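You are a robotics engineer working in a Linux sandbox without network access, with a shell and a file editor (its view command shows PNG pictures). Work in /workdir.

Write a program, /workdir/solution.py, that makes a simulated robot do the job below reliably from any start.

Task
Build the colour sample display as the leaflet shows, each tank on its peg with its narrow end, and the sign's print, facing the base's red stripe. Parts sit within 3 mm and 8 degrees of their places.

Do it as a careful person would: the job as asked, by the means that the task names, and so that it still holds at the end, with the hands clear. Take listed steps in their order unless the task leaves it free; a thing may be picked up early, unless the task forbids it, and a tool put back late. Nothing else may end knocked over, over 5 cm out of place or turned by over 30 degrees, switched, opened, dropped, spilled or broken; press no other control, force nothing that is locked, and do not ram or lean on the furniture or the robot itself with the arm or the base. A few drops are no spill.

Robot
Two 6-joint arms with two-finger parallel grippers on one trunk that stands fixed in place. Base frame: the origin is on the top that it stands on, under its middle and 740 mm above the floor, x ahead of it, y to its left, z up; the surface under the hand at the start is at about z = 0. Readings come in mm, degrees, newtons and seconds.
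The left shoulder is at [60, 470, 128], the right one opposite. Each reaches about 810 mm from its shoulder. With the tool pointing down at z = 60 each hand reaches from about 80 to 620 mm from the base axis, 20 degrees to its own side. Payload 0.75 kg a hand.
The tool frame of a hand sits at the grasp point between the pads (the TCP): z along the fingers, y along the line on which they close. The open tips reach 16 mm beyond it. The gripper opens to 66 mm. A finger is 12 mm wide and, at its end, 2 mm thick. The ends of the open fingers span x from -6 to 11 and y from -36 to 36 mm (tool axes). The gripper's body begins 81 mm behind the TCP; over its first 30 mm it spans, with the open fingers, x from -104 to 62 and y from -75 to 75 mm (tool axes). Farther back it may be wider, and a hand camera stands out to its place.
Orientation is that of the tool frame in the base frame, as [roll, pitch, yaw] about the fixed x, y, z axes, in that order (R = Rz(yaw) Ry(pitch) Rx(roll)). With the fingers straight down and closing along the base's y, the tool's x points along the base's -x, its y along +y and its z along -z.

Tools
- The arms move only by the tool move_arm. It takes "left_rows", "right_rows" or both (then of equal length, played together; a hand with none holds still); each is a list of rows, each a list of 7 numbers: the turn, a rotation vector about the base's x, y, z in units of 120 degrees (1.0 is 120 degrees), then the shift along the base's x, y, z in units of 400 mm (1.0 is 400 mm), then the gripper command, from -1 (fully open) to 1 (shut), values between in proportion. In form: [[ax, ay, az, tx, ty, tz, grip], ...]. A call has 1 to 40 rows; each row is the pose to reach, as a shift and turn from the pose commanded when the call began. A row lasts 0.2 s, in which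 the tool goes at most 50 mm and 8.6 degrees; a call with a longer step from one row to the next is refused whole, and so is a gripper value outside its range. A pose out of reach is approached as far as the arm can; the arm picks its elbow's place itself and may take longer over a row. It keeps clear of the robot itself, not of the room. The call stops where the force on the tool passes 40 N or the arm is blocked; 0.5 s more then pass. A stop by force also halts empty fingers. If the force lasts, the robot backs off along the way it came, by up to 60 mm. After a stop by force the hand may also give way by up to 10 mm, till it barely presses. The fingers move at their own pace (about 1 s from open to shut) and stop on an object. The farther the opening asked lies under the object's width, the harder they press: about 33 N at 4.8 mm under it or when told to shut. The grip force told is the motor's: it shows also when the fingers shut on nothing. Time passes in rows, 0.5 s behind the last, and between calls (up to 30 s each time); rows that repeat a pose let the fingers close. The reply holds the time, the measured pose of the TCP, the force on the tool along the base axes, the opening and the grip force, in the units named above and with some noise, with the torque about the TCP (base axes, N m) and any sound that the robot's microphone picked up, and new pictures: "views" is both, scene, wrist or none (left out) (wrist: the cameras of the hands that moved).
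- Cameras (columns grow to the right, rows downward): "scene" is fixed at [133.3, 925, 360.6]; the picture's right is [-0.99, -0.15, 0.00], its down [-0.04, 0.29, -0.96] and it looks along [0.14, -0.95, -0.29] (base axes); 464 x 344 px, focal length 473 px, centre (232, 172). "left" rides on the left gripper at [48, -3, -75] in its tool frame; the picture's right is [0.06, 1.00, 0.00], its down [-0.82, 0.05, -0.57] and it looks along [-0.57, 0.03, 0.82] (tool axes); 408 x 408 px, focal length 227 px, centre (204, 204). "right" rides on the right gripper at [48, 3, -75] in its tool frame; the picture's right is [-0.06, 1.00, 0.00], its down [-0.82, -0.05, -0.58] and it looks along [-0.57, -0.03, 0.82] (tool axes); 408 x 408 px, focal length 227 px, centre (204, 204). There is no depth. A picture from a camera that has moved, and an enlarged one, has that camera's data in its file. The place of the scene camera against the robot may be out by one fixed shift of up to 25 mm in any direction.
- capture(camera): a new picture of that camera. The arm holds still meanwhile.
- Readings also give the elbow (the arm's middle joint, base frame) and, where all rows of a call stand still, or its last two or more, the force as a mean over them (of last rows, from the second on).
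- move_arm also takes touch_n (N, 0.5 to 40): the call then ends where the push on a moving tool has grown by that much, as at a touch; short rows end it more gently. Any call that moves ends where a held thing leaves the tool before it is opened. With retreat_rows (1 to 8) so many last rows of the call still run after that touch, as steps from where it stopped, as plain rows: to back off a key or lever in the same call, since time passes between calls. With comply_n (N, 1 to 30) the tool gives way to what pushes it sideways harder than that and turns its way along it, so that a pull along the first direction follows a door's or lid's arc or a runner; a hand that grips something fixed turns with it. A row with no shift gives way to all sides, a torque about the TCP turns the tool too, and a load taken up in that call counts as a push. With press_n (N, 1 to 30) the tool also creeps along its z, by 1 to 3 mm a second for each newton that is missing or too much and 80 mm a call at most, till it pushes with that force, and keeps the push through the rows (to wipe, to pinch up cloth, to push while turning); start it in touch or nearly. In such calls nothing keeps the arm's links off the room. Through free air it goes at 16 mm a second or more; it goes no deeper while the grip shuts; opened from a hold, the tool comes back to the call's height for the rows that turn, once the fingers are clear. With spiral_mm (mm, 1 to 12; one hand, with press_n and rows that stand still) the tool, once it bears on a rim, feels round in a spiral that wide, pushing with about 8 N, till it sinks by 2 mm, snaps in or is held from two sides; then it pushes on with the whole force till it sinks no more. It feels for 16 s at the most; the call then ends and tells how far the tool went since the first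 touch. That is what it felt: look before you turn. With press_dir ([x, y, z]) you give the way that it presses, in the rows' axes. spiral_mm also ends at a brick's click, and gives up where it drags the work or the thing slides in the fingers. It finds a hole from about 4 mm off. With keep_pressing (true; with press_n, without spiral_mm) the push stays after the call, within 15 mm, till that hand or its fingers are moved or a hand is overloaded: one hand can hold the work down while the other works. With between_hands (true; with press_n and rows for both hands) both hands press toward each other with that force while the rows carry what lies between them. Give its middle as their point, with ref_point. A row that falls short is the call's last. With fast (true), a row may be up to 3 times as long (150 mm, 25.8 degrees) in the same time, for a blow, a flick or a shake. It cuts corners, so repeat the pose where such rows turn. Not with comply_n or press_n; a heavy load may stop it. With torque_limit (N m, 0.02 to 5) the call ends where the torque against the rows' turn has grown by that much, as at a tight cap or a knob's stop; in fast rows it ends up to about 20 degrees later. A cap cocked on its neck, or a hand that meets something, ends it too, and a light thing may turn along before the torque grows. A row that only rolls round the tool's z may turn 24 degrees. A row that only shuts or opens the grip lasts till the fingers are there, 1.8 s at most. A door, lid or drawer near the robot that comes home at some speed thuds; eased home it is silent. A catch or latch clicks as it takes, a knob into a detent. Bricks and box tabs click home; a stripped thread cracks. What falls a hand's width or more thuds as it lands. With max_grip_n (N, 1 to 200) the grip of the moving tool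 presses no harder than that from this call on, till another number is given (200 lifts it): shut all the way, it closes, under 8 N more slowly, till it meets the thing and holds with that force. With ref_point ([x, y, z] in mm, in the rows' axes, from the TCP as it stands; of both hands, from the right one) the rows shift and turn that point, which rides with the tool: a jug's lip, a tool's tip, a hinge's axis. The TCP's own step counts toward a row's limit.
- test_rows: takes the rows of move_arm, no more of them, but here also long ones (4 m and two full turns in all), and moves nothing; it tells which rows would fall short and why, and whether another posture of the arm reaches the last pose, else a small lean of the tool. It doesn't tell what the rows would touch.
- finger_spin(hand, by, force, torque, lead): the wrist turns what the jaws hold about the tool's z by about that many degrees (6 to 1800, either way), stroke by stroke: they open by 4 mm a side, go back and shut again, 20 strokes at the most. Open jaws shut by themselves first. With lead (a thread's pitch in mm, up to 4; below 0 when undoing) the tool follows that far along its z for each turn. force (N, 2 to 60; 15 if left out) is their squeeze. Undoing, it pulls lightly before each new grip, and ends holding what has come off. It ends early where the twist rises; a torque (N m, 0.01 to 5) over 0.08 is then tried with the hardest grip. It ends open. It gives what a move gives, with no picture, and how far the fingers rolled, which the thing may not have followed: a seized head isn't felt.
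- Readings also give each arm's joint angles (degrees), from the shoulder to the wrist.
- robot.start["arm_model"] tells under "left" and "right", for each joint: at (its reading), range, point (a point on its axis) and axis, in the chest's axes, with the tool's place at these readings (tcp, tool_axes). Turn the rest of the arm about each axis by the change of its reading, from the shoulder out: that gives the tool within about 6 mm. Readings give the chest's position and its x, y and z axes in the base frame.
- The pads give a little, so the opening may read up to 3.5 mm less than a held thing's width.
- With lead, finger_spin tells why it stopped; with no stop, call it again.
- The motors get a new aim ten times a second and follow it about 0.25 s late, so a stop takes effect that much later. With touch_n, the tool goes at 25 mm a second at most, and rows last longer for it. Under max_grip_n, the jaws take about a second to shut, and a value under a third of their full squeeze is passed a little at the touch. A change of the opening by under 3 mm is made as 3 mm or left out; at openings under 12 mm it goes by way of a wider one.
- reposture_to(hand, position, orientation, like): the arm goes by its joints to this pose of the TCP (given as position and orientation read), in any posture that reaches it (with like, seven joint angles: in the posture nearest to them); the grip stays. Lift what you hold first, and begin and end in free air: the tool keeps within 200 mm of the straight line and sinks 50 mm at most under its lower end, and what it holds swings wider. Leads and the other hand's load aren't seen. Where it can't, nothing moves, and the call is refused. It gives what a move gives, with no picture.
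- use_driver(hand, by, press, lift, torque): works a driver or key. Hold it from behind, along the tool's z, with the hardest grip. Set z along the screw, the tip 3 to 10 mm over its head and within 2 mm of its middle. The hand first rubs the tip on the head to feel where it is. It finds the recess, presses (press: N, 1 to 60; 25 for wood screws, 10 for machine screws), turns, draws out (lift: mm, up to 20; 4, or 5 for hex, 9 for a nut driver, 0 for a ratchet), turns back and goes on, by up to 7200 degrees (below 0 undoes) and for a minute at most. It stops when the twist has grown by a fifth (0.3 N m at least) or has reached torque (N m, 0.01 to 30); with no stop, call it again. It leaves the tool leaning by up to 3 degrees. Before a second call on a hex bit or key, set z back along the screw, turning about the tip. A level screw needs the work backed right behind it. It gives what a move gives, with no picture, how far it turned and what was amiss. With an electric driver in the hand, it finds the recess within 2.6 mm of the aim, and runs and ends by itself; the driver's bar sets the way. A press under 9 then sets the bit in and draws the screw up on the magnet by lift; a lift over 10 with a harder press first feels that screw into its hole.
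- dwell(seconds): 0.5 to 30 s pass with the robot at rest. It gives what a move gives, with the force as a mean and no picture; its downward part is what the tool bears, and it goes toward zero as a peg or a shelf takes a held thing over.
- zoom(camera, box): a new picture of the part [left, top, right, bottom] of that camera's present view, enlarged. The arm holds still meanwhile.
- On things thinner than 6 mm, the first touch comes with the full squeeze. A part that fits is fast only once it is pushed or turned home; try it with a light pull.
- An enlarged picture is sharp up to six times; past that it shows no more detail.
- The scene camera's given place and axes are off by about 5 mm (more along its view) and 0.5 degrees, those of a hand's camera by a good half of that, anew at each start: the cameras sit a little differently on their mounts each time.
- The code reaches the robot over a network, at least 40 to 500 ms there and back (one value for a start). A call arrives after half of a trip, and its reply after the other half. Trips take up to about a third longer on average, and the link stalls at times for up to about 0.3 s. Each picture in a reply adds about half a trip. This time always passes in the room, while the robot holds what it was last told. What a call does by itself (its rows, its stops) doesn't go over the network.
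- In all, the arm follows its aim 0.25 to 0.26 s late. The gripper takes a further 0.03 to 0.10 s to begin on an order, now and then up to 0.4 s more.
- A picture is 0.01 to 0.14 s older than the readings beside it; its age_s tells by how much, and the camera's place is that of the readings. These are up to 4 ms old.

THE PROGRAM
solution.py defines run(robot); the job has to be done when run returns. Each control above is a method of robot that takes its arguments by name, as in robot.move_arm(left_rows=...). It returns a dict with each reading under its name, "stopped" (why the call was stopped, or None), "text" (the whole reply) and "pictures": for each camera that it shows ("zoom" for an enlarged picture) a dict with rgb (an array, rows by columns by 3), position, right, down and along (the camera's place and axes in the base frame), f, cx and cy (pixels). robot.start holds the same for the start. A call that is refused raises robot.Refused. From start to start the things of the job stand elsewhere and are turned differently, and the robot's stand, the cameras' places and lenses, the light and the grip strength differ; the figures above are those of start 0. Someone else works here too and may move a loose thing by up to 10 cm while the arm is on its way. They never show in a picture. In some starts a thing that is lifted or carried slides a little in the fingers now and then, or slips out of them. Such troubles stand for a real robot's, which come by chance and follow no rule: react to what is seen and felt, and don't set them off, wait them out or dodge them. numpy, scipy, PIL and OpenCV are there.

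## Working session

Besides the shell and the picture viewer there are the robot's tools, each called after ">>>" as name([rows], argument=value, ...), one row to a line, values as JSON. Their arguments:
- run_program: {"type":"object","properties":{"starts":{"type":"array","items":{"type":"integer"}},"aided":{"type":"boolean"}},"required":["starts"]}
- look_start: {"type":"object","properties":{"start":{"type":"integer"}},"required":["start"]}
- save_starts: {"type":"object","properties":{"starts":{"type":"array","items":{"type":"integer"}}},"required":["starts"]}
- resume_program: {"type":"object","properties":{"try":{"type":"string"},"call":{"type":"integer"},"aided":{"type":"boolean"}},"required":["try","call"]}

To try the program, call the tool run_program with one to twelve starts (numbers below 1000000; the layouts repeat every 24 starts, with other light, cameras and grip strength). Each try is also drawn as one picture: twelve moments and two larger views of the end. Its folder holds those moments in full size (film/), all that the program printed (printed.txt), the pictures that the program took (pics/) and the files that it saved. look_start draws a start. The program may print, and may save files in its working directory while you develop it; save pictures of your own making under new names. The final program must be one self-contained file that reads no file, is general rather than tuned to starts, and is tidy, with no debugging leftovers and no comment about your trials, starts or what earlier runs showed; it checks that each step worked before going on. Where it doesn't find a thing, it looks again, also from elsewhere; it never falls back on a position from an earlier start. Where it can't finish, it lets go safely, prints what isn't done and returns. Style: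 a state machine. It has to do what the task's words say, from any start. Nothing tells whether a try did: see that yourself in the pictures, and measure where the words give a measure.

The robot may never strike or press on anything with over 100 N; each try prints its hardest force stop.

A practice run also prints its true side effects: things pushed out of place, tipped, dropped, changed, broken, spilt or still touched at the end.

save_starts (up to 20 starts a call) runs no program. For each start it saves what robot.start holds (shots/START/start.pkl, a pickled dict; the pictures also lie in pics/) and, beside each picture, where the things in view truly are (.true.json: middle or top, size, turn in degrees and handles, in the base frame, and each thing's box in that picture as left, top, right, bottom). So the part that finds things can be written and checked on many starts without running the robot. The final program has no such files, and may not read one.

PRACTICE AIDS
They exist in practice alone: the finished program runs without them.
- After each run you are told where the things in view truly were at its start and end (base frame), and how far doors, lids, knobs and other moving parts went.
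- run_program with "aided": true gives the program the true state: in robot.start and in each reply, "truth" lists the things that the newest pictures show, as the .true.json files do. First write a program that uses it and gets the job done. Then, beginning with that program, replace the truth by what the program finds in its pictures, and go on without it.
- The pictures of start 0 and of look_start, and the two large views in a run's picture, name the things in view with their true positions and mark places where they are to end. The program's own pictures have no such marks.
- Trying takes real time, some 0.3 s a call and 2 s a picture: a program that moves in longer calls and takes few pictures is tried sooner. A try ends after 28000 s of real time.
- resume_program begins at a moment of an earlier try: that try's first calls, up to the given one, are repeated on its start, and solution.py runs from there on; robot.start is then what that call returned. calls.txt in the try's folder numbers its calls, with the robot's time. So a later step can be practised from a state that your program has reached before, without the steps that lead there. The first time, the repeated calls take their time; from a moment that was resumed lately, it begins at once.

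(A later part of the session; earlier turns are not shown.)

```bash
cd /workdir && python3 dev/build.py && awk 'length>120' solution.py; wc -l solution.py; grep -nE "Recorder|open\(|pickle|truth|say\(|\.json|np\.load" solution.py; python3 -m pyflakes solution.py 2>&1 | head; cat src/a_geom.py src/e_find.py src/g_calibrate.py
```

```text
2490 solution.py
python3.13: No module named pyflakes
"""Builds the colour sample display with two soft arms and their hand cameras.

The arms first calibrate themselves on the base. Every part is then found by its colour, measured by fitting its
outline, picked, measured again against its seat, crept into place and checked. Builder holds the state machine.
"""
import collections
import copy
import itertools

import cv2
import numpy as np
from scipy.linalg import block_diag, eigh
from scipy.optimize import least_squares
from scipy.spatial import ConvexHull
from scipy.spatial.transform import Rotation

cv2.setNumThreads(1)

# ----------------------------------------------------------------------------------------------
# Rigid motions. A pose is a 4x4 matrix, lengths are in mm, angles in degrees.
# ----------------------------------------------------------------------------------------------
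X, Y, Z = np.eye(3)
RAD = np.pi / 180


def turn_about(axis, angle):
    angle = np.asarray(angle) * RAD
    i, j = (axis + 1) % 3, (axis + 2) % 3
    R = np.zeros(angle.shape + (3, 3))
    R[..., axis, axis] = 1
    R[..., i, i] = R[..., j, j] = np.cos(angle)
    R[..., j, i] = np.sin(angle)
    R[..., i, j] = -R[..., j, i]
    return R


def rx(angle):
    return turn_about(0, angle)


def ry(angle):
    return turn_about(1, angle)


def rz(angle):
    return turn_about(2, angle)


def pose(p=(0, 0, 0), R=np.eye(3)):
    T = np.zeros(np.broadcast_shapes(np.shape(p)[:-1], R.shape[:-2]) + (4, 4))
    T[..., :3, :3], T[..., :3, 3], T[..., 3, 3] = R, p, 1
    return T


def inv(T):
    return np.linalg.inv(T)


def apply(T, points):
    shift = T[:3, 3] if T.ndim == 2 else T[:, None, :3, 3]
    return np.asarray(points, float) @ np.swapaxes(T[..., :3, :3], -1, -2) + shift


def nudge(T, x):
    """T turned by x[:3] about its own origin and shifted by x[3:], both in the outer axes."""
    return pose(T[..., :3, 3] + x[..., 3:], Rotation.from_rotvec(x[..., :3], degrees=True).as_matrix() @ T[..., :3, :3])


def motion(x, origin):
    """The motion that turns by x[:3] about origin and shifts by x[3:]."""
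    return nudge(pose(origin), x) @ pose(-origin)


def difference(A, B):
    """The x for which nudge(B, x) is A."""
    turn = Rotation.from_matrix(A[..., :3, :3] @ np.swapaxes(B[..., :3, :3], -1, -2)).as_rotvec(degrees=True)
    return np.concatenate([turn, A[..., :3, 3] - B[..., :3, 3]], -1)


def shifted(T, shift):
    return pose(shift) @ T


def norm(v):
    return float(np.linalg.norm(v))


def unit(v):
    return v / (np.linalg.norm(v, axis=-1, keepdims=True) + 1e-12)


def yaw_of(T):
    return np.degrees(np.arctan2(T[1, 0] - T[0, 1], T[0, 0] + T[1, 1]))


def tilt_of(T):
    return np.degrees(np.arccos(np.clip(T[2, 2], -1, 1)))


def level(T):
    """The upright axes that keep the heading of T's x or y, whichever lies flatter."""
    x, y = T[:3, 0], T[:3, 1]
    return rz(np.degrees(np.arctan2(x[1], x[0]) if abs(x[2]) < abs(y[2]) else np.arctan2(-y[0], y[1])))


def play(T, turn, shift, frame=None):
    """Spread of the pose T: rows of turns and shifts about the axes and origin of frame (else the outer axes)."""
    frame = pose(T[:3, 3]) if frame is None else frame
    axes = frame[:3, :3].T
    turns = axes * np.broadcast_to(turn, 3)[:, None]
    shifts = axes * np.broadcast_to(shift, 3)[:, None]
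    return np.block([[turns, np.cross(turns * RAD, T[:3, 3] - frame[:3, 3])], [np.zeros((3, 3)), shifts]])


def grid(*axes):
    return np.array(list(itertools.product(*axes)), float)


def upright(yaw, lean=0.0, roll=0.0):
    """Tool axes with the fingers down and the camera looking towards yaw; lean tips the fingers that way."""
    return rz(yaw) @ ry(-lean) @ rx(roll) @ np.diag([-1.0, 1, -1])


HALF_TURN = pose(R=rz(180))


# ----------------------------------------------------------------------------------------------
# Finding things by their colour. Hues are log(red/green) and log(blue/green), relative to the table's wood.
# ----------------------------------------------------------------------------------------------
HUES = {'wood': (0.02, -0.03), 'grey': (-0.15, 0.27), 'blue': (-0.40, 0.80), 'purple': (0.25, 0.85),
        'red': (0.85, 0.33), 'orange': (0.52, -0.38), 'yellow': (0.05, -0.85), 'green': (-0.78, -0.17),
        'teal': (-0.90, 0.32)}
SHADES = {'black': (-9, -0.35), 'white': (-0.3, 9), 'pale': (-0.6, 9)}


def tones(rgb):
    logs = np.log(cv2.GaussianBlur(rgb.astype(np.float32), (0, 0), 1) + 8)
    return np.dstack([logs[..., 0] - logs[..., 1], logs[..., 2] - logs[..., 1], logs.mean(2)])


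def wood_tone(views):
    """How the table looks to the camera that took these views."""
    pixels = np.vstack([tones(view.rgb)[::3, ::3][view.blind[::3, ::3] == 0] for view in views])
    wood = np.median(pixels[abs(pixels[:, 0] - pixels[:, 1] - 0.55) < 0.33], axis=0)
    for _ in range(3):
        wood = np.median(pixels[np.linalg.norm(pixels[:, :2] - wood[:2], axis=1) < 0.12], axis=0)
    return wood


def coloured(view, colour):
    """The view's pixels of that colour."""
    if view.hues is None:
        tone = tones(view.rgb) - view.arm.wood
        hues = np.array(list(HUES.values()), np.float32)
        likeness = np.clip(tone[..., :2], (-0.9, -0.75), 0.9) @ hues.T - (hues ** 2).sum(1) / 2
        view.hues, view.shade = likeness.argmax(2).astype(np.uint8), tone[..., 2]
    if colour == 'printed':
        return ~coloured(view, 'wood')
    if colour in SHADES:
        return coloured(view, 'grey') & (view.shade > SHADES[colour][0]) & (view.shade < SHADES[colour][1])
    return view.hues == list(HUES).index(colour)


def lying(shape, *turns):
    """The poses in which the shape, so turned, rests on the table with its middle over the origin."""
    return [pose(-R @ shape.middle * (1, 1, 0) - (shape.corners @ R[2]).min() * Z, R) for R in turns]


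def probes(shape, section, step, count=40):
    """Points on the shape and just round it, in the plane of its broadest section."""
    steps = np.arange(-70, 71) * step
    points = apply(section, grid(steps, steps, [0]))
    solid = (shape.distances(points) < 0).reshape(len(steps), -1).astype(np.uint8)
    order = np.random.default_rng(0).permutation(len(points))
    inward, outward = (cv2.distanceTransform(mask, cv2.DIST_L2, 3).ravel()[order] for mask in (solid, 1 - solid))
    points = points[order]
    return (np.vstack([points[inward > 3.5][:15], points[(inward > 1.5) & (inward < 3.5)][:count - 15]]),
            points[(outward > 2) & (outward < 4.5)][:count])


class Kind:
    """How a shape is found: its probes, the poses in which it may rest, and how far off a find may be."""
    sure = 0.86

    def __init__(self, shape, inside_and_around, rests, turn, shift, two_ways=False, area=TABLE):
        self.shape, (self.inside, self.around), self.rests = shape, inside_and_around, np.array(rests)
        self.turn, self.shift = np.broadcast_to(turn, 3), np.broadcast_to(shift, 3)
        self.two_ways, self.area = two_ways, area

    def spread(self, T):
        return play(T, self.turn, self.shift, pose(apply(T, self.shape.middle), level(T)))

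    def ways_round(self, T):
        """T, and T turned round if the colour's patch doesn't tell the two apart."""
        middle = pose(apply(T, self.inside.mean(0)))
        return [T, middle @ HALF_TURN @ inv(middle) @ T][:1 + self.two_ways]

    def upsets(self, T):
        """Other ways up in which the shape may lie about there after a fall."""
        return []

    def merit(self, fit):
        return fit.score


class ShelfKind(Kind):
    """The plain underside fits the pegged face as well, so both ways up are always tried."""
    sure = np.inf

    def upsets(self, T):
        return [T @ pose(-6 * Z, rx(180))]

    def merit(self, fit):
        return fit.score + 40 * (tilt_of(fit.T) < 90)


class TankKind(Kind):
    """A tank is hunted as if it stood. It may also lie on its side or its back, with its narrow end dipping."""

    def spread(self, T):
        if tilt_of(T) < 45:
            return super().spread(T)
        return play(T, (4, 10, 12), (4, 4, 0.8), pose(apply(T, TANK.middle), level(T)))

    def upsets(self, T):
        rests = lying(TANK, np.eye(3), *(rx(8) @ ry(side * roll) for roll in (102, 132, 165) for side in (-1, 1)))
        return [P @ rest for P in self.ways_round(pose(apply(T, TANK.middle) * (1, 1, 0), level(T))) for rest in rests]

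    def merit(self, fit):
        return fit.quality + 0.04 * (tilt_of(fit.T) < 45)


def hunt(views, kind, colour, things, rng):
    """Poses at which the kind covers pixels of the colour and no more, as (contrast, pose)."""
    area, maps = kind.area, []
    for view in views:
        mine = coloured(view, colour)
        hidden = view.mask([solid for thing in things for solid in thing.solids()])
        alike = view.mask([solid for thing in things for solid in thing.solids(colour)])
        unknown = (view.blind | cv2.dilate(alike, np.ones((5, 5), np.uint8)) | hidden & ~mine) > 0
        mine = cv2.morphologyEx((mine & ~unknown).astype(np.uint8), cv2.MORPH_OPEN, np.ones((2, 2), np.uint8))
        pixels = np.argwhere(mine)[:, ::-1]
        spots, rays = view.on_plane(pixels, 20), unit(view.rays(pixels))
        rays = rays[((spots[:, :2] > area[0]) & (spots[:, :2] < area[1])).all(1) & (rays[:, 2] < -0.5)]
        if len(rays) > 12:
            layers = cv2.GaussianBlur(np.dstack([mine, ~unknown]).astype(np.float32), (0, 0), 1.2)
            layers[[0, -1]] = layers[:, [0, -1]] = 0
            maps.append((view, layers, np.c_[np.broadcast_to(view.eye, rays.shape), rays]))
    if not maps:
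        return []
    seeds = np.vstack([seeds for _, _, seeds in maps])

    def contrast(poses):
        points = apply(poses, np.vstack([kind.inside, kind.around])).astype(np.float32)
        sums = 0
        for view, layers, _ in maps:
            local = (points - view.eye.astype(np.float32)) @ view.T[:3, :3].astype(np.float32)
            scale = np.float32(view.f) / np.maximum(local[..., 2], 1)
            u, v = (local[..., k] * scale + np.float32(view.centre[k]) for k in range(2))
            sums = sums + cv2.remap(layers, u, v, cv2.INTER_LINEAR)
        inside, around = (part.mean(1) for part in np.split(sums, [len(kind.inside)], 1))
        return inside[:, 0] / (inside[:, 1] + 0.25) - around[:, 0] / (around[:, 1] + 0.05)

    def leaders(poses, count):
        poses = poses[((poses[:, :2, 3] > area[0]) & (poses[:, :2, 3] < area[1])).all(1)]
        poses, chosen = poses[np.argsort(-contrast(poses))] if len(poses) else poses, []
        while len(poses) and len(chosen) < count:
            chosen.append(poses[0])
            alike = (poses[:, :3, :3] * poses[0, :3, :3]).sum((1, 2)) > 1 + 2 * np.cos(30 * RAD)
            poses = poses[~alike | (np.linalg.norm(poses[:, :3, 3] - poses[0, :3, 3], axis=1) > 0.4 * size)]
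        return np.array(chosen).reshape(-1, 4, 4)

    count, size, middle = 4000, norm(kind.shape.box[0] - kind.shape.middle), pose(kind.shape.middle)
    poses = pose(R=rz(rng.uniform(-180, 180, count))) @ rng.choice(kind.rests, count)
    points = np.einsum('nij,nj->ni', poses[:, :3], np.c_[rng.choice(kind.inside, count), np.ones(count)])
    eyes, rays = np.split(rng.choice(seeds, count), 2, 1)
    poses = shifted(poses, eyes + rays * (points - eyes)[:, 2:] / rays[:, 2:] - points)
    reach = np.r_[[6 * kind.turn[:2].min()] * 2, 60, size, size, 4 * kind.shift[2]]
    for step in np.geomspace(0.3, 0.02, 10):
        best = leaders(poses, 12)
        poses = np.repeat(best @ middle, 50, 0)
        jitter = step * reach * rng.standard_normal((len(poses), 6)) * rng.random((len(poses), 1))
        poses = np.vstack([best, nudge(poses, jitter) @ inv(middle)])
    poses = leaders(poses, 6)
    return list(zip(contrast(poses), poses)) if len(poses) else []


def on_leaflet(xs, ups):
    return apply(pose((0, 1, 2), rx(55)), grid(xs, ups, [0]))


def stock_kind(shape):
    """The parts in the rack are found together, by the sign's colour."""
    return Kind(shape, [apply(IN_RACK[2], points) for points in probes(SIGN, pose(R=rx(90)), 2.5)],
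                [pose(RACK_TOP * Z)], (0.5, 0.5, 2), (6, 6, 1), True)


STRIPE = rectangle(0, -78.6, 0.5, 129, 6)
KINDS = {kind.shape: kind for kind in (
    Kind(BASE, probes(BASE, pose(-5 * Z), 3), [pose(BASE_TOP * Z)], (0.2, 0.2, 3), (6, 6, 0.7), True),
    Kind(LEAFLET, (on_leaflet((-198, -180, -90, 0, 90, 180, 198), (12, 35, 80, 150)), np.vstack([
        on_leaflet((-226, 226), (0, 15, 30, 50, 75)), grid(range(-200, 201, 40), [-13], [0])])),
        [pose((0, -95, 0))], (0.5, 0.2, 4), (12, 9, 1.5), area=np.array([(400, -300), (800, 300)])),
    ShelfKind(SHELF, probes(SHELF, pose(-3 * Z), 2.5),
              [pose(6 * Z), pose(22 * Z), pose(15 * Z, ry(5)), pose(20 * Z, rx(17))], (7, 3, 2), (5, 4, 4)),
    Kind(PANEL, probes(PANEL, pose(R=ry(90)), 2, 120), lying(PANEL, *ry([-90, -78, 78, 90]))
         + [shifted(T, RACK_TOP * Z) for T in lying(PANEL, *ry([-90, -57, -38, -22, 22, 38, 57, 90]))], 6, 6),
    Kind(SIGN, probes(SIGN, pose(R=rx(90)), 2), lying(SIGN, rx(90), rx(-90)), 3, 4),
    TankKind(TANK, probes(TANK, pose(11 * Z), 1.6), [np.eye(4)], (0.3, 0.3, 10), (4, 4, 0.25), True))}


# ----------------------------------------------------------------------------------------------
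# Calibration: the base, seen from many postures, shows how the cameras and joints differ from their readings
# ----------------------------------------------------------------------------------------------
BASE_SPREAD = np.array([0.1, 0.1, 30, 100, 100, 0.5])
SIGHTING_NOISE = np.diag([0.07] * 3 + [0.35] * 3) ** 2
STRAY_FAULT = 5.0
Sighting = collections.namedtuple('Sighting', 'seen weight score')


class Calibration:
    """Estimates the errors of both arms and the base's pose; z holds them in units of their spreads."""

    def __init__(self, arms, base):
        self.arms, self.first_guess = arms, base
        self.z = np.zeros(2 * len(ERROR_SPREAD) + 6)
        self.covariance = np.eye(len(self.z))
        self.sightings, self.faults = {}, {}

    def base(self, z=None):
        return nudge(self.first_guess, (self.z if z is None else z)[-6:] * BASE_SPREAD)

    def errors(self, arm, z):
        return z[:-6].reshape(2, -1)[self.arms.index(arm)] * ERROR_SPREAD

    def misses(self, arm, qs, seen):
        """How far the base, so seen at these joint vectors, is off its pose, and how that changes with z."""
        here, *near = (difference(arm.camera_at(qs, self.errors(arm, z)) @ seen, self.base(z))
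                       for z in self.z + 0.01 * np.eye(len(self.z) + 1, len(self.z), -1))
        return here, 100 * np.stack(near - here, -1)

    def doubt(self, arm, qs):
        """For each joint vector, the covariance of where the base will appear."""
        J = self.misses(arm, qs, inv(arm.camera_at(qs)) @ self.base())[1]
        return J @ self.covariance @ np.swapaxes(J, 1, 2) + SIGHTING_NOISE

    def add(self, view, fit):
        """Takes in a sighting of the base, unless that view has given a better one."""
        if view not in self.sightings or fit.score > self.sightings[view].score:
            weight = np.linalg.cholesky(np.linalg.inv(fit.covariance + SIGHTING_NOISE)).T
            self.sightings[view] = Sighting(inv(view.T) @ fit.T, weight, fit.score)

    def agreement(self, arm):
        """By how many the arm's sightings that fit in outnumber its stray ones."""
        return sum(1 if fault < STRAY_FAULT else -1 for view, fault in self.faults.items() if view.arm is arm)

    def solve(self):
        """Finds the z that most sightings agree on."""
        def settled(z, scales):
            for scale in scales:
                trust = 1 / (1 + (np.linalg.norm(faults + J @ (z - self.z), axis=1) / scale) ** 2) ** 2
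                hessian = np.einsum('n,nki,nkj->ij', trust, J, J) + np.eye(len(z))
                z = np.linalg.solve(hessian, np.einsum('n,nki,nk->i', trust, J, J @ self.z - faults))
            sizes = np.linalg.norm(faults + J @ (z - self.z), axis=1)
            return (sizes ** 2 / (1 + (sizes / scales[-1]) ** 2)).sum() + z @ z, z, hessian, sizes

        groups = {arm: [view for view in self.sightings if view.arm is arm] for arm in self.arms}
        views = sum(groups.values(), [])
        weights = np.array([self.sightings[view].weight for view in views])
        for _ in range(3):
            faults, J = map(np.concatenate, zip(*(
                self.misses(arm, [view.q for view in own], [self.sightings[view].seen for view in own])
                for arm, own in groups.items() if own)))
            faults, J = np.einsum('nij,nj->ni', weights, faults), weights @ J
            _, self.z, hessian, sizes = min((settled(self.z, np.geomspace(first, 1.2 * STRAY_FAULT, 12))
                                             for first in (1.2 * STRAY_FAULT, 100)), key=lambda result: result[0])
        self.covariance, self.faults = np.linalg.inv(hessian), dict(zip(views, sizes))
        for arm in self.arms:
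            arm.errors = self.errors(arm, self.z)
            arm.slop = UNCALIBRATED_SLOP * np.clip(1 - self.agreement(arm) / 4, 0, 1)
```

```bash
cd /workdir && cat src/h_scout.py; sed -n 120,270p src/i_plan.py
```

```text
# ----------------------------------------------------------------------------------------------
# Scouting: surveying the table, and finding and measuring the things on it
# ----------------------------------------------------------------------------------------------
SPOTS = grid(np.arange(0, 800, 30), np.arange(-690, 470, 30), [15])
PRINTED_BAND = grid(range(-90, 91, 3), [0], range(38, 62, 3))


class Scout:
    """Takes the pictures of the table. views holds those of the survey. Once wary, it reckons with fallen things."""

    def __init__(self, cell):
        self.cell = cell
        self.views, self.plain, self.looked_last, self.wary = [], None, None, False

    def explore(self, arm, worth):
        """Looks over the spots that are worth most, and marks down those that were seen."""
        def seen(camera):
            ways = SPOTS - camera.eye
            ranges = np.linalg.norm(ways, axis=1)
            return camera.sees(SPOTS, 10) * np.clip(2.4 * -ways[:, 2] / ranges - 1.1, 0, 1) * (ranges < 650)

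        cell = self.cell
        arm.set_opening(MAX_OPENING)
        worth *= cell.walls.shape.distances(apply(inv(cell.walls.T), SPOTS)) > -110 * (cell.rack.T is None)
        near = worth * (np.linalg.norm(SPOTS - arm.shoulder, axis=1) < 720) + 1e-9
        qs = cell.viewpoints(arm, cell.rng.choice(SPOTS, 200, p=near / near.sum()), (330, 520), 70)
        view = cell.look_from_best(arm, qs, lambda camera: seen(camera) @ worth)
        if view is not None:
            worth *= 1 - 0.8 * seen(view) * unhidden(SPOTS + 15 * Z, view.eye, cell.bodies())
        return view

    def survey(self, arm, count):
        """Looks over the arm's own side of the table, and learns how its camera sees the wood."""
        worth = np.clip(1 - arm.side * SPOTS[:, 1] / 120, 0, 1)
        self.views += [view for view in (self.explore(arm, worth) for _ in range(count)) if view is not None]
        arm.wood = wood_tone([view for view in self.views if view.arm is arm] or [self.cell.look(arm)])

    # Calibrating
    def sight_base(self, view):
        """The base's fit in this one view, without any knowledge of its place; None if it doesn't show."""
        fits = []
        for contrast, T in hunt([view], KINDS[BASE], 'black', [], self.cell.rng)[:2]:
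            for guess in (T, T @ HALF_TURN):
                stripe = apply(guess, grid(range(-110, 111, 20), range(-95, -60, 4), [0]))
                if contrast > 0.3 and share_of(view, 'red', stripe) > 0.12:
                    fits.append(locate([view], BASE, guess, play(guess, (2.5, 2.5, 4), 9)))
        best = max(fits, key=lambda fit: fit.score, default=None)
        return best if best is not None and best.quality > 0.65 and best.found > 80 else None

    def first_sighting(self):
        """A calibration begun from the survey's sights of the base; None if there are none."""
        fits = {view: fit for view in self.views for fit in [self.sight_base(view)] if fit is not None}
        if not fits:
            return None
        calibration = Calibration(self.cell.arms, on_table(max(fits.values(), key=lambda fit: fit.score).T))
        for view, fit in fits.items():
            calibration.add(view, fit)
        calibration.solve()
        return calibration

    def sight_again(self, view, calibration):
        """Looks for the base where the calibration has it, and anywhere else if it doesn't show well there."""
        view.follow_calibration()
        spread = 1.3 * np.linalg.cholesky(calibration.doubt(view.arm, view.q[None])[0]).T
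        fits = [locate([view], BASE, calibration.base(), spread)]
        if fits[0].quality < 0.8 and view not in calibration.sightings:
            fits.append(self.sight_base(view))
        for fit in fits:
            if fit is not None and fit.quality > 0.65:
                calibration.add(view, fit)

    def calibrate(self, arm, calibration, count):
        """Adds sightings from the postures that tell most, till so many agree. False if they won't."""
        def worth(camera):
            covariance = expected_covariance(camera, BASE, base, []) + SIGHTING_NOISE
            whole = camera.sees(apply(base, KINDS[BASE].inside)).mean()
            return whole * np.linalg.slogdet(np.eye(6) + np.linalg.solve(covariance, doubts[bytes(camera.q)]))[1]

        for turn in range(1, 3 * count):
            base = calibration.base()
            qs = self.cell.viewpoints(arm, base[None, :3, 3], (235, 380), 60)
            doubts = dict(zip(map(bytes, qs), calibration.doubt(arm, qs))) if len(qs) else {}
            view = self.cell.look_from_best(arm, qs, worth)
            if view is not None:
                self.sight_again(view, calibration)
                calibration.solve()
            if turn % 4 == 0:
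                for view in [view for view in calibration.sightings if view.arm is arm]:
                    self.sight_again(view, calibration)
                calibration.solve()
            if turn >= count and calibration.agreement(arm) >= count:
                return True
        return False

    # What the survey shows
    def measure_walls(self):
        """Puts the walls where the table's wood ends."""
        def end(ends, lines):
            for reach, points in zip(ends, lines):
                wood = np.concatenate([colour_at(view, 'wood', points) for view in self.views])
                if wood.sum() < 0.5 * len(wood) + 2:
                    break
            return reach

        xs, ys = np.arange(740, 801, 10), np.arange(-585, -700, -10)
        self.cell.walls.T = pose((end(xs, [grid([x], range(-560, -380, 15), [0]) for x in xs]) - 5,
                                  end(ys, [grid(range(200, 700, 30), [y], [0]) for y in ys]) + 5, 0))

    def bare(self, points):
        """Which of these points are over plain wood."""
        size = np.ptp(TABLE, axis=0) // 5
        if self.plain is None:
            squares = grid(*(np.arange(low, high, 5) + 2.5 for low, high in TABLE.T), [0])
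            votes = np.zeros(len(squares))
            for view in self.views:
                seen = np.flatnonzero(view.sees(squares) & (unit(view.eye - squares)[:, 2] > 0.65))
                seen = seen[unhidden(squares[seen] + Z, view.eye, self.cell.bodies())]
                u, v = view.project(squares[seen]).round().astype(int).T
                smooth = view.edge_distances()[1][:, v, u].min(0) > 8
                votes[seen] += np.where(coloured(view, 'wood')[v, u] & smooth, 1, -2)
            self.plain = cv2.erode((votes > 0).reshape(size).astype(np.uint8), np.ones((3, 3), np.uint8))
        i, j = np.moveaxis(np.clip((points[..., :2] - TABLE[0]) // 5, 0, size - 1).astype(int), -1, 0)
        return self.plain[i, j] > 0

    # Finding things
    def identify(self, thing, views, decoys=()):
        """The likeliest pose at which the views show the thing's colour in its shape, or None."""
        cell, kind, fits = self.cell, thing.kind, []
        bodies = cell.bodies(thing)
        finds = hunt(views, kind, thing.colour, cell.known(thing) + list(decoys), cell.rng)
        for contrast, T in finds[:4]:
            if contrast > max(0.15, 0.6 * finds[0][0]) and not any(quality > 0.68 for _, quality, _ in fits):
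                clearest = sorted(views, key=lambda view: -clarity(view, kind, T, bodies))[:3]
                for guess in kind.ways_round(T):
                    fit = locate(clearest, kind.shape, guess, kind.spread(guess), bodies, 0.68)
                    fits.append((contrast, fit.quality - sunk(kind, fit.T, bodies), fit.T))
        fits = [(contrast + quality, T) for contrast, quality, T in fits
                if quality > 0.45 or self.wary and contrast > 0.5]
        return max(fits, key=lambda fit: fit[0], default=(0, None))[1]

    def recognise(self, thing, view, guesses, spread, fallen=False):
        """Whether the view shows the thing at about one of the guesses. If so, its pose is brought up to date."""
        def fits(poses):
            return [locate([view], thing.shape, T, spread(T), bodies, 0.75) for T in poses]

        kind, bodies = thing.kind, self.cell.bodies(thing)
        best = max(fits(guesses), key=lambda fit: fit.score)
        for _ in range(2 * fallen):
            if best.quality > kind.sure or not shows_colour(view, thing, best.T, bodies):
                break
            before, best = best, max([best] + fits(kind.upsets(best.T)), key=kind.merit)
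            if best is before:
                break
        least = 0.67 if fallen and thing.shape in (PANEL, SHELF, SIGN) else 0.55
        if best.quality < least or best.found < 20 or not shows_colour(view, thing, best.T, bodies):
            return False
        thing.T = best.T
        return True

    def look_closely(self, arm, thing):
        """A view from where the arm's camera best shows how the thing lies, or None if it can't get there."""
        def worth(camera):
            share = (camera.sees(inside) & unhidden(inside, camera.eye, bodies)).mean()
            return share ** 2 / (0.7 + pose_error(camera, shape, T, bodies, apply(T, shape.box)))

        cell, (shape, T) = self.cell, thing.body
        inside, bodies, size = apply(T, thing.kind.inside), cell.bodies(thing), norm(shape.box[0] - shape.middle)
        arm.set_opening(MAX_OPENING)
        qs = cell.viewpoints(arm, apply(T, [shape.middle]), (150 + 0.5 * size, 350 + 0.5 * size), 40)
        return cell.look_from_best(arm, qs, worth, round_about(thing, 25))

    def inspect(self, thing):
        """A close look at where the thing should be. Returns whether it is there, and the arm that looked."""
        for arm in self.cell.free_arms(apply(thing.T, thing.shape.middle)):
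            view = self.look_closely(arm, thing)
            if view is not None:
                self.looked_last = arm
                there = self.recognise(thing, view, thing.kind.ways_round(thing.T), thing.kind.spread, self.wary)
                if there and thing.shape is SIGN:
                    thing.T = print_side_right(view, thing.T)
                return there, arm
        return False, None

    def find(self, thing):
        """Makes sure where the thing is: looks where it was, else round there, else all over the table."""
        cell, misses, decoys = self.cell, [], {}
        worth = np.ones(len(SPOTS))
        for T in (thing.T, thing.near):
            if T is not None:
                worth += 10 * np.exp(-(np.linalg.norm((SPOTS - T[:3, 3])[:, :2], axis=1) / 170) ** 2)
        for turn in range(20):
            view = None
            if thing.T is not None:
                there, arm = self.inspect(thing)
                if there:
                    return True
                middle = apply(thing.T, thing.shape.middle)
                if any(norm(middle - miss) < 35 for miss in misses):
                    decoys[turn] = Thing('decoy', thing.shape, 'printed', thing.T)
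                misses += [middle] * (turn > 0)
                thing.T, view = None, arm and cell.look(arm)
            if view is None:
                spot = cell.rng.choice(SPOTS, p=worth ** 2 / (worth ** 2).sum())
                view = self.explore(cell.free_arms(spot)[0], worth)
            if view is not None:
                thing.T = self.identify(thing, [view], [decoys[since] for since in decoys if since > turn - 7])
        thing.T = None
        return False

    def find_rack(self):
        """Finds the rack by the parts that stand in it."""
        cell, racked = self.cell, self.cell.racked.items()
        stock = Thing('stock', Group([(part.shape, P) for part, P in racked]), 'teal', cell.rack.T)
        stock.kind = stock_kind(stock.shape)
        for thing in [cell.rack, *cell.racked]:
            thing.T = None
        if stock.T is None:
            stock.T = self.identify(stock, self.views)
        cell.rack.T = stock.T
        if self.find(stock):
            for part, P in racked:
                part.T = stock.T @ P
        cell.rack.T = stock.T
        return stock.T is not None


def on_table(T):
    """The base's pose T, set level on the table."""
    return pose(T[:3, 3] * (1, 1, 0) + BASE_TOP * Z, rz(yaw_of(T)))


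def round_about(thing, margin):
    shape, T = thing.body
    return apply(T, shape.box + margin * np.sign(shape.box - shape.middle))


def clarity(camera, kind, T, bodies):
    """How much of the shape the camera has in view, and how near and how squarely."""
    points = apply(T, kind.inside)
    way = camera.eye - points.mean(0)
    share = (camera.sees(points) & unhidden(points, camera.eye, bodies)).mean()
    return share ** 2 * way[2] / norm(way) ** 2


def sunk(kind, T, bodies):
    """The share of the shape that would be inside the table or the bodies."""
    points = apply(T, kind.inside)
    return (np.min([points[:, 2]] + [shape.distances(apply(inv(P), points)) for shape, P in bodies], 0) < -2.5).mean()


def colour_at(view, colour, points):
    """For those of the points that are in view, whether they have this colour."""
    u, v = view.project(points[view.sees(points)]).round().astype(int).T
    return coloured(view, colour)[v, u]


def share_of(view, colour, points):
    marks = colour_at(view, colour, points)
    return marks.sum() / (len(marks) + 1)


def shows_colour(view, thing, T, bodies):
    """Whether the thing's colour is there. The shade of flat parts goes with the angle, and the sign's hue as well."""
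    points = apply(T, thing.kind.inside)
    points = points[view.sees(points)]
    marks = unhidden(points, view.eye, bodies)
    if thing.shape in (TANK, PANEL, SHELF):
        marks &= colour_at(view, thing.colour if thing.shape is TANK else 'grey', points)
    return marks.sum() > 0.35 * (len(marks) + 1)


def print_side_right(view, T):
    """The sign's pose T, turned round if the face in view belies where its print is."""
    way = unit(view.eye - T[:3, 3]) @ -T[:3, 1]
    band = colour_at(view, 'teal', apply(T, PRINTED_BAND))
    if abs(way) > 0.3 and len(band) > 150 and (band.mean() > 0.97 if way > 0 else band.mean() < 0.8):
        return T @ HALF_TURN
    return T


def expected_covariance(camera, shape, T, others):
    """How well a picture from this camera would give the shape's pose."""
    points, normals = outline(camera, shape, T, others, 6)
    J = np.einsum('ni,nij->nj', normals, camera.jacobian(apply(T, points), T[:3, 3]))
    return np.linalg.inv(J.T @ J + 0.01 * np.eye(6))


def pose_error(camera, shape, T, others, points, axes=np.eye(3)):
    """By about how many mm along the axes a picture from this camera would misplace these points of the shape."""
    J = np.concatenate([np.cross(points[:, None] - T[:3, 3], axes) * RAD, np.tile(axes, (len(points), 1, 1))], 2)
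    return np.sqrt(np.einsum('nij,jk,nik', J, expected_covariance(camera, shape, T, others), J) / len(points))
    return np.where((room > 9) & np.outer(clear[0][:40], clear[1]), costs, np.inf)


class Planner:
    """A plan's goal is where the part goes with its hold: its place, a meeting with the taker, or a relay spot.

    At a relay spot the part is let go, and is expected to come to its rest.
    """

    def __init__(self, cell, scout):
        self.cell, self.scout = cell, scout
        self.failed = []

    def usable(self, arm, part, T, holds, taking=False, spare=1.0):
        """The holds with which the arm can leave the part at T, or take it, with the cost of doing so added."""
        if not len(holds.poses):
            return holds
        tools, obstacles = off_the_table(T @ holds.poses, holds.width), self.cell.obstacles(part)
        ups = way_in(tools) if taking else np.tile(Z, (len(tools), 1))
        outward = 5 * unit((T[:3, 3] - arm.shoulder) * (1, 1, 0))
        room = np.min([arm.room(shifted(tools, outward + shift)) for shift in (0, HOVER * ups, HOVER * Z)], 0)
        costs = np.full(len(tools), np.inf)
        clear = clear_of(part, inv(T) @ shifted(tools, HOVER * ups), holds.width)
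        near = np.flatnonzero((room > 0.8 * spare - 0.5) & (tools[:, 2, 2] < -0.4) & clear)
        if len(near):
            stages = np.concatenate([shifted(tools[near], height * ups[near]) for height in (5, 22, 46, HOVER)])
            qs, opening = arm.joints_for(stages), opening_for(holds.width)
            spheres = arm.spheres(qs, opening)
            gap = np.min([gaps(spheres, obstacles), 3 * heights(spheres), heights(spheres[:, :len(HAND_SPHERES)]) - 11,
                          arm.own_gaps(qs, opening)], 0).reshape(4, -1).min(0)
            sight = gaps(placed(tools[near], SIGHT_LINE), obstacles)
            awkward = 12 / np.maximum(room[near], 0.3) + 14 / np.maximum(gap, 0.5) + np.maximum(14 - sight, 0) / 3
            costs[near] = np.where(gap > 2 * spare - 1.5, awkward, np.inf)
        for other, hold in self.failed:
            if other is part and hold.arm is arm:
                costs += 3 * (abs(difference(holds.poses, hold.grasp)).max(1) < 12)
        return holds.rated(costs)

    def suits(self, part, T, hold):
        """Whether the part, if held, can be left at T by this hold, or else be taken there."""
        return len(self.usable(hold.arm, part, T, only(hold), part.holder is None, 0).poses) > 0

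    def plan(self, part):
        """The cheapest plan that gets the part to its place, or None."""
        cell, families = self.cell, FITTINGS[part.shape].holds
        places = [cell.base.T @ part.place @ turn for turn in (np.eye(4), HALF_TURN)[:1 + (part.shape is SHELF)]]
        if part.holder is None:
            sources = [(arm, self.usable(arm, part, part.T, holds, True)) for arm in cell.arms for holds in families]
        else:
            sources = [(part.holder, only(present_hold(part.holder)))]
        sources = sorted(((arm, holds) for arm, holds in sources if len(holds.poses)), key=lambda one: one[1].costs[0])
        plans = []
        for (arm, holds), place in itertools.product(sources, places):
            both = self.usable(arm, part, place, holds.rated(0 if holds.firm else np.inf))
            if len(both.poses):
                plans.append(Plan(both.costs[0], both.hold(arm), place))
        ends = [(arm, self.usable(arm, part, place, families[0])) for arm in cell.arms for place in places]
        for ways, extra, fit in ((self.handovers, HANDOVER_COST, part.shape is not TANK),
                                 (self.relays, RELAY_COST, part.shape in (TANK, SHELF)),
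                                 (self.detours, 3 * HANDOVER_COST, part.shape is not TANK)):
            for source, end in itertools.product(sources, ends):
                least = source[1].costs[0] + end[1].costs.min(initial=np.inf) + extra
                if fit and least < min((plan.cost for plan in plans), default=np.inf) - 1:
                    plans += [plan._replace(cost=plan.cost + extra) for plan in ways(part, *source, *end)]
        if not plans and part.shape in (TANK, SHELF):
            plans = self.rightings(part, sources)
        return min(plans, key=lambda plan: plan.cost, default=None)

    def handovers(self, part, giver, gives, taker, takes):
        if giver is taker:
            return []
        costs = pairings(part, gives, takes)
        for i, j in zip(*np.unravel_index(np.argsort(costs, axis=None)[:12], costs.shape)):
            give, take = gives.hold(giver, i), takes.hold(taker, j)
            meeting = self.meeting(part, give, take) if np.isfinite(costs[i, j]) else None
            if meeting is not None:
                return [Plan(costs[i, j], give, meeting, take)]
        return []

    def detours(self, part, giver, gives, taker, takes):
        """A hand-over to the other arm, from which the giver can take the part back by a better hold."""
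        between = FITTINGS[part.shape].holds[0]
        if giver is not taker:
            return []
        onward = pairings(part, takes, between).min(0, initial=np.inf) - between.costs
        return self.handovers(part, giver, gives, giver.other, between.rated(onward))

    def meeting(self, part, give, take):
        """A pose of the part in free air at which both arms have it by their holds, or None."""
        cell, size = self.cell, 8000
        R = Rotation.from_quat(cell.rng.standard_normal((size, 4))).as_matrix()
        poses = pose(cell.rng.uniform((180, -220, 130), (480, 220, 360), (size, 3)) - R @ part.shape.middle, R)
        stages = ((give, 0), (take, 0), (give, HOVER), (take, HOVER))
        for hold, back in stages:
            poses = poses[hold.arm.room(poses @ hold.grasp @ pose(-back * Z)) > 10]
        poses = poses[np.argsort(sum((poses @ hold.grasp)[:, 2, 2] for hold in (give, take)) + poses[:, 2, 3] / 500)]
        obstacles = cell.obstacles(part)
        for T in poses[:40]:
            qs = [hold.arm.joints_for(T @ hold.grasp @ pose(-back * Z)) for hold, back in stages]
            spheres = [hold.arm.spheres(q[None], opening_for(hold.width), apply(inv(hold.grasp), part.shape.skin))
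                       for (hold, _), q in zip(stages, qs)]
            if (all(gaps(some, obstacles)[0] > MARGIN and heights(some)[0] > FLOOR_MARGIN for some in spheres[:2])
                    and all(gaps(hold.arm.spheres(q[None], MAX_OPENING), obstacles)[0] > MARGIN
                            for (hold, _), q in zip(stages[2:], qs[2:]))
                    and all(gaps(spheres[k], stages[1 - k][0].arm.bodies(qs[1 - k])[3:])[0] > MARGIN for k in (0, 1))):
                return T
        return None

    def spots(self, part, arms):
        """Poses at which the part can lie on the bare table, the handiest for these arms first."""
        cell, size, kind = self.cell, 1500, KINDS[part.shape]
        places = cell.rng.uniform((60, -500, 0), (640, 400, 0), (size, 3)) - part.shape.corners[:, 2].min() * Z
        reach = np.max([np.linalg.norm(places - arm.shoulder, axis=1) for arm in arms], 0)
        poses = pose(places, rz(cell.rng.uniform(-180, 180, size)))
        poses = poses[np.argsort(np.maximum(reach, 520) + cell.rng.uniform(0, 40, size))]
        poses = poses[self.scout.bare(apply(poses, np.vstack([kind.inside, kind.around]))).all(1)][:200]
        return poses[gaps(placed(poses, np.pad(part.shape.skin, ((0, 0), (0, 1)))), cell.obstacles(part)) > 18]

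    def resting_place(self, part):
        """Where the held part can be left: at its source, or on the table, upright or as it hangs. None if nowhere."""
        hold, spots = present_hold(part.holder), self.spots(part, [part.holder])[:60]
        hanging, = lying(part.shape, upright(0) @ hold.grasp[:3, :3].T)
        poses = [part.source, *spots, *(pose(T[:3, 3] * (1, 1, 0), level(T)) @ hanging for T in spots)]
        return next((T for T in poses if self.suits(part, T, hold)), None)

    def relays(self, part, first, puts, second, takes):
        plans = []
        for T in self.spots(part, (first, second))[:50]:
            put = self.usable(first, part, T, puts)
            take = self.usable(second, part, T, takes, True) if len(put.poses) else put
            if len(take.poses):
                plans.append(Plan(put.costs[0] + take.costs[0] - 4, put.hold(first), T, rest=T))
                if len(plans) == 12:
                    break
        return plans

    def rightings(self, part, sources):
        """Plans that set the part down in the open as nearly upright as one hold allows. A tank rolls on by itself."""
        plans, spots = [], {arm: self.spots(part, [arm])[:20] for arm, _ in sources}
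        for roll in range(0, 100 if part.shape is TANK else 1, 10):
            extra = roll / 10 + 8 * (roll > 45)
            if extra + 8 > min((plan.cost for plan in plans), default=np.inf):
                break
            for (arm, holds), tipped in itertools.product(sources, lying(part.shape, ry(roll), ry(-roll))):
                for rest in spots[arm]:
                    T = pose(rest[:3, 3] * (1, 1, 0), level(rest)) @ tipped
                    put = self.usable(arm, part, T, holds)
                    plans += [Plan(cost + extra, put.hold(arm), T, rest=rest) for cost in put.costs[:1]]
        return plans
```

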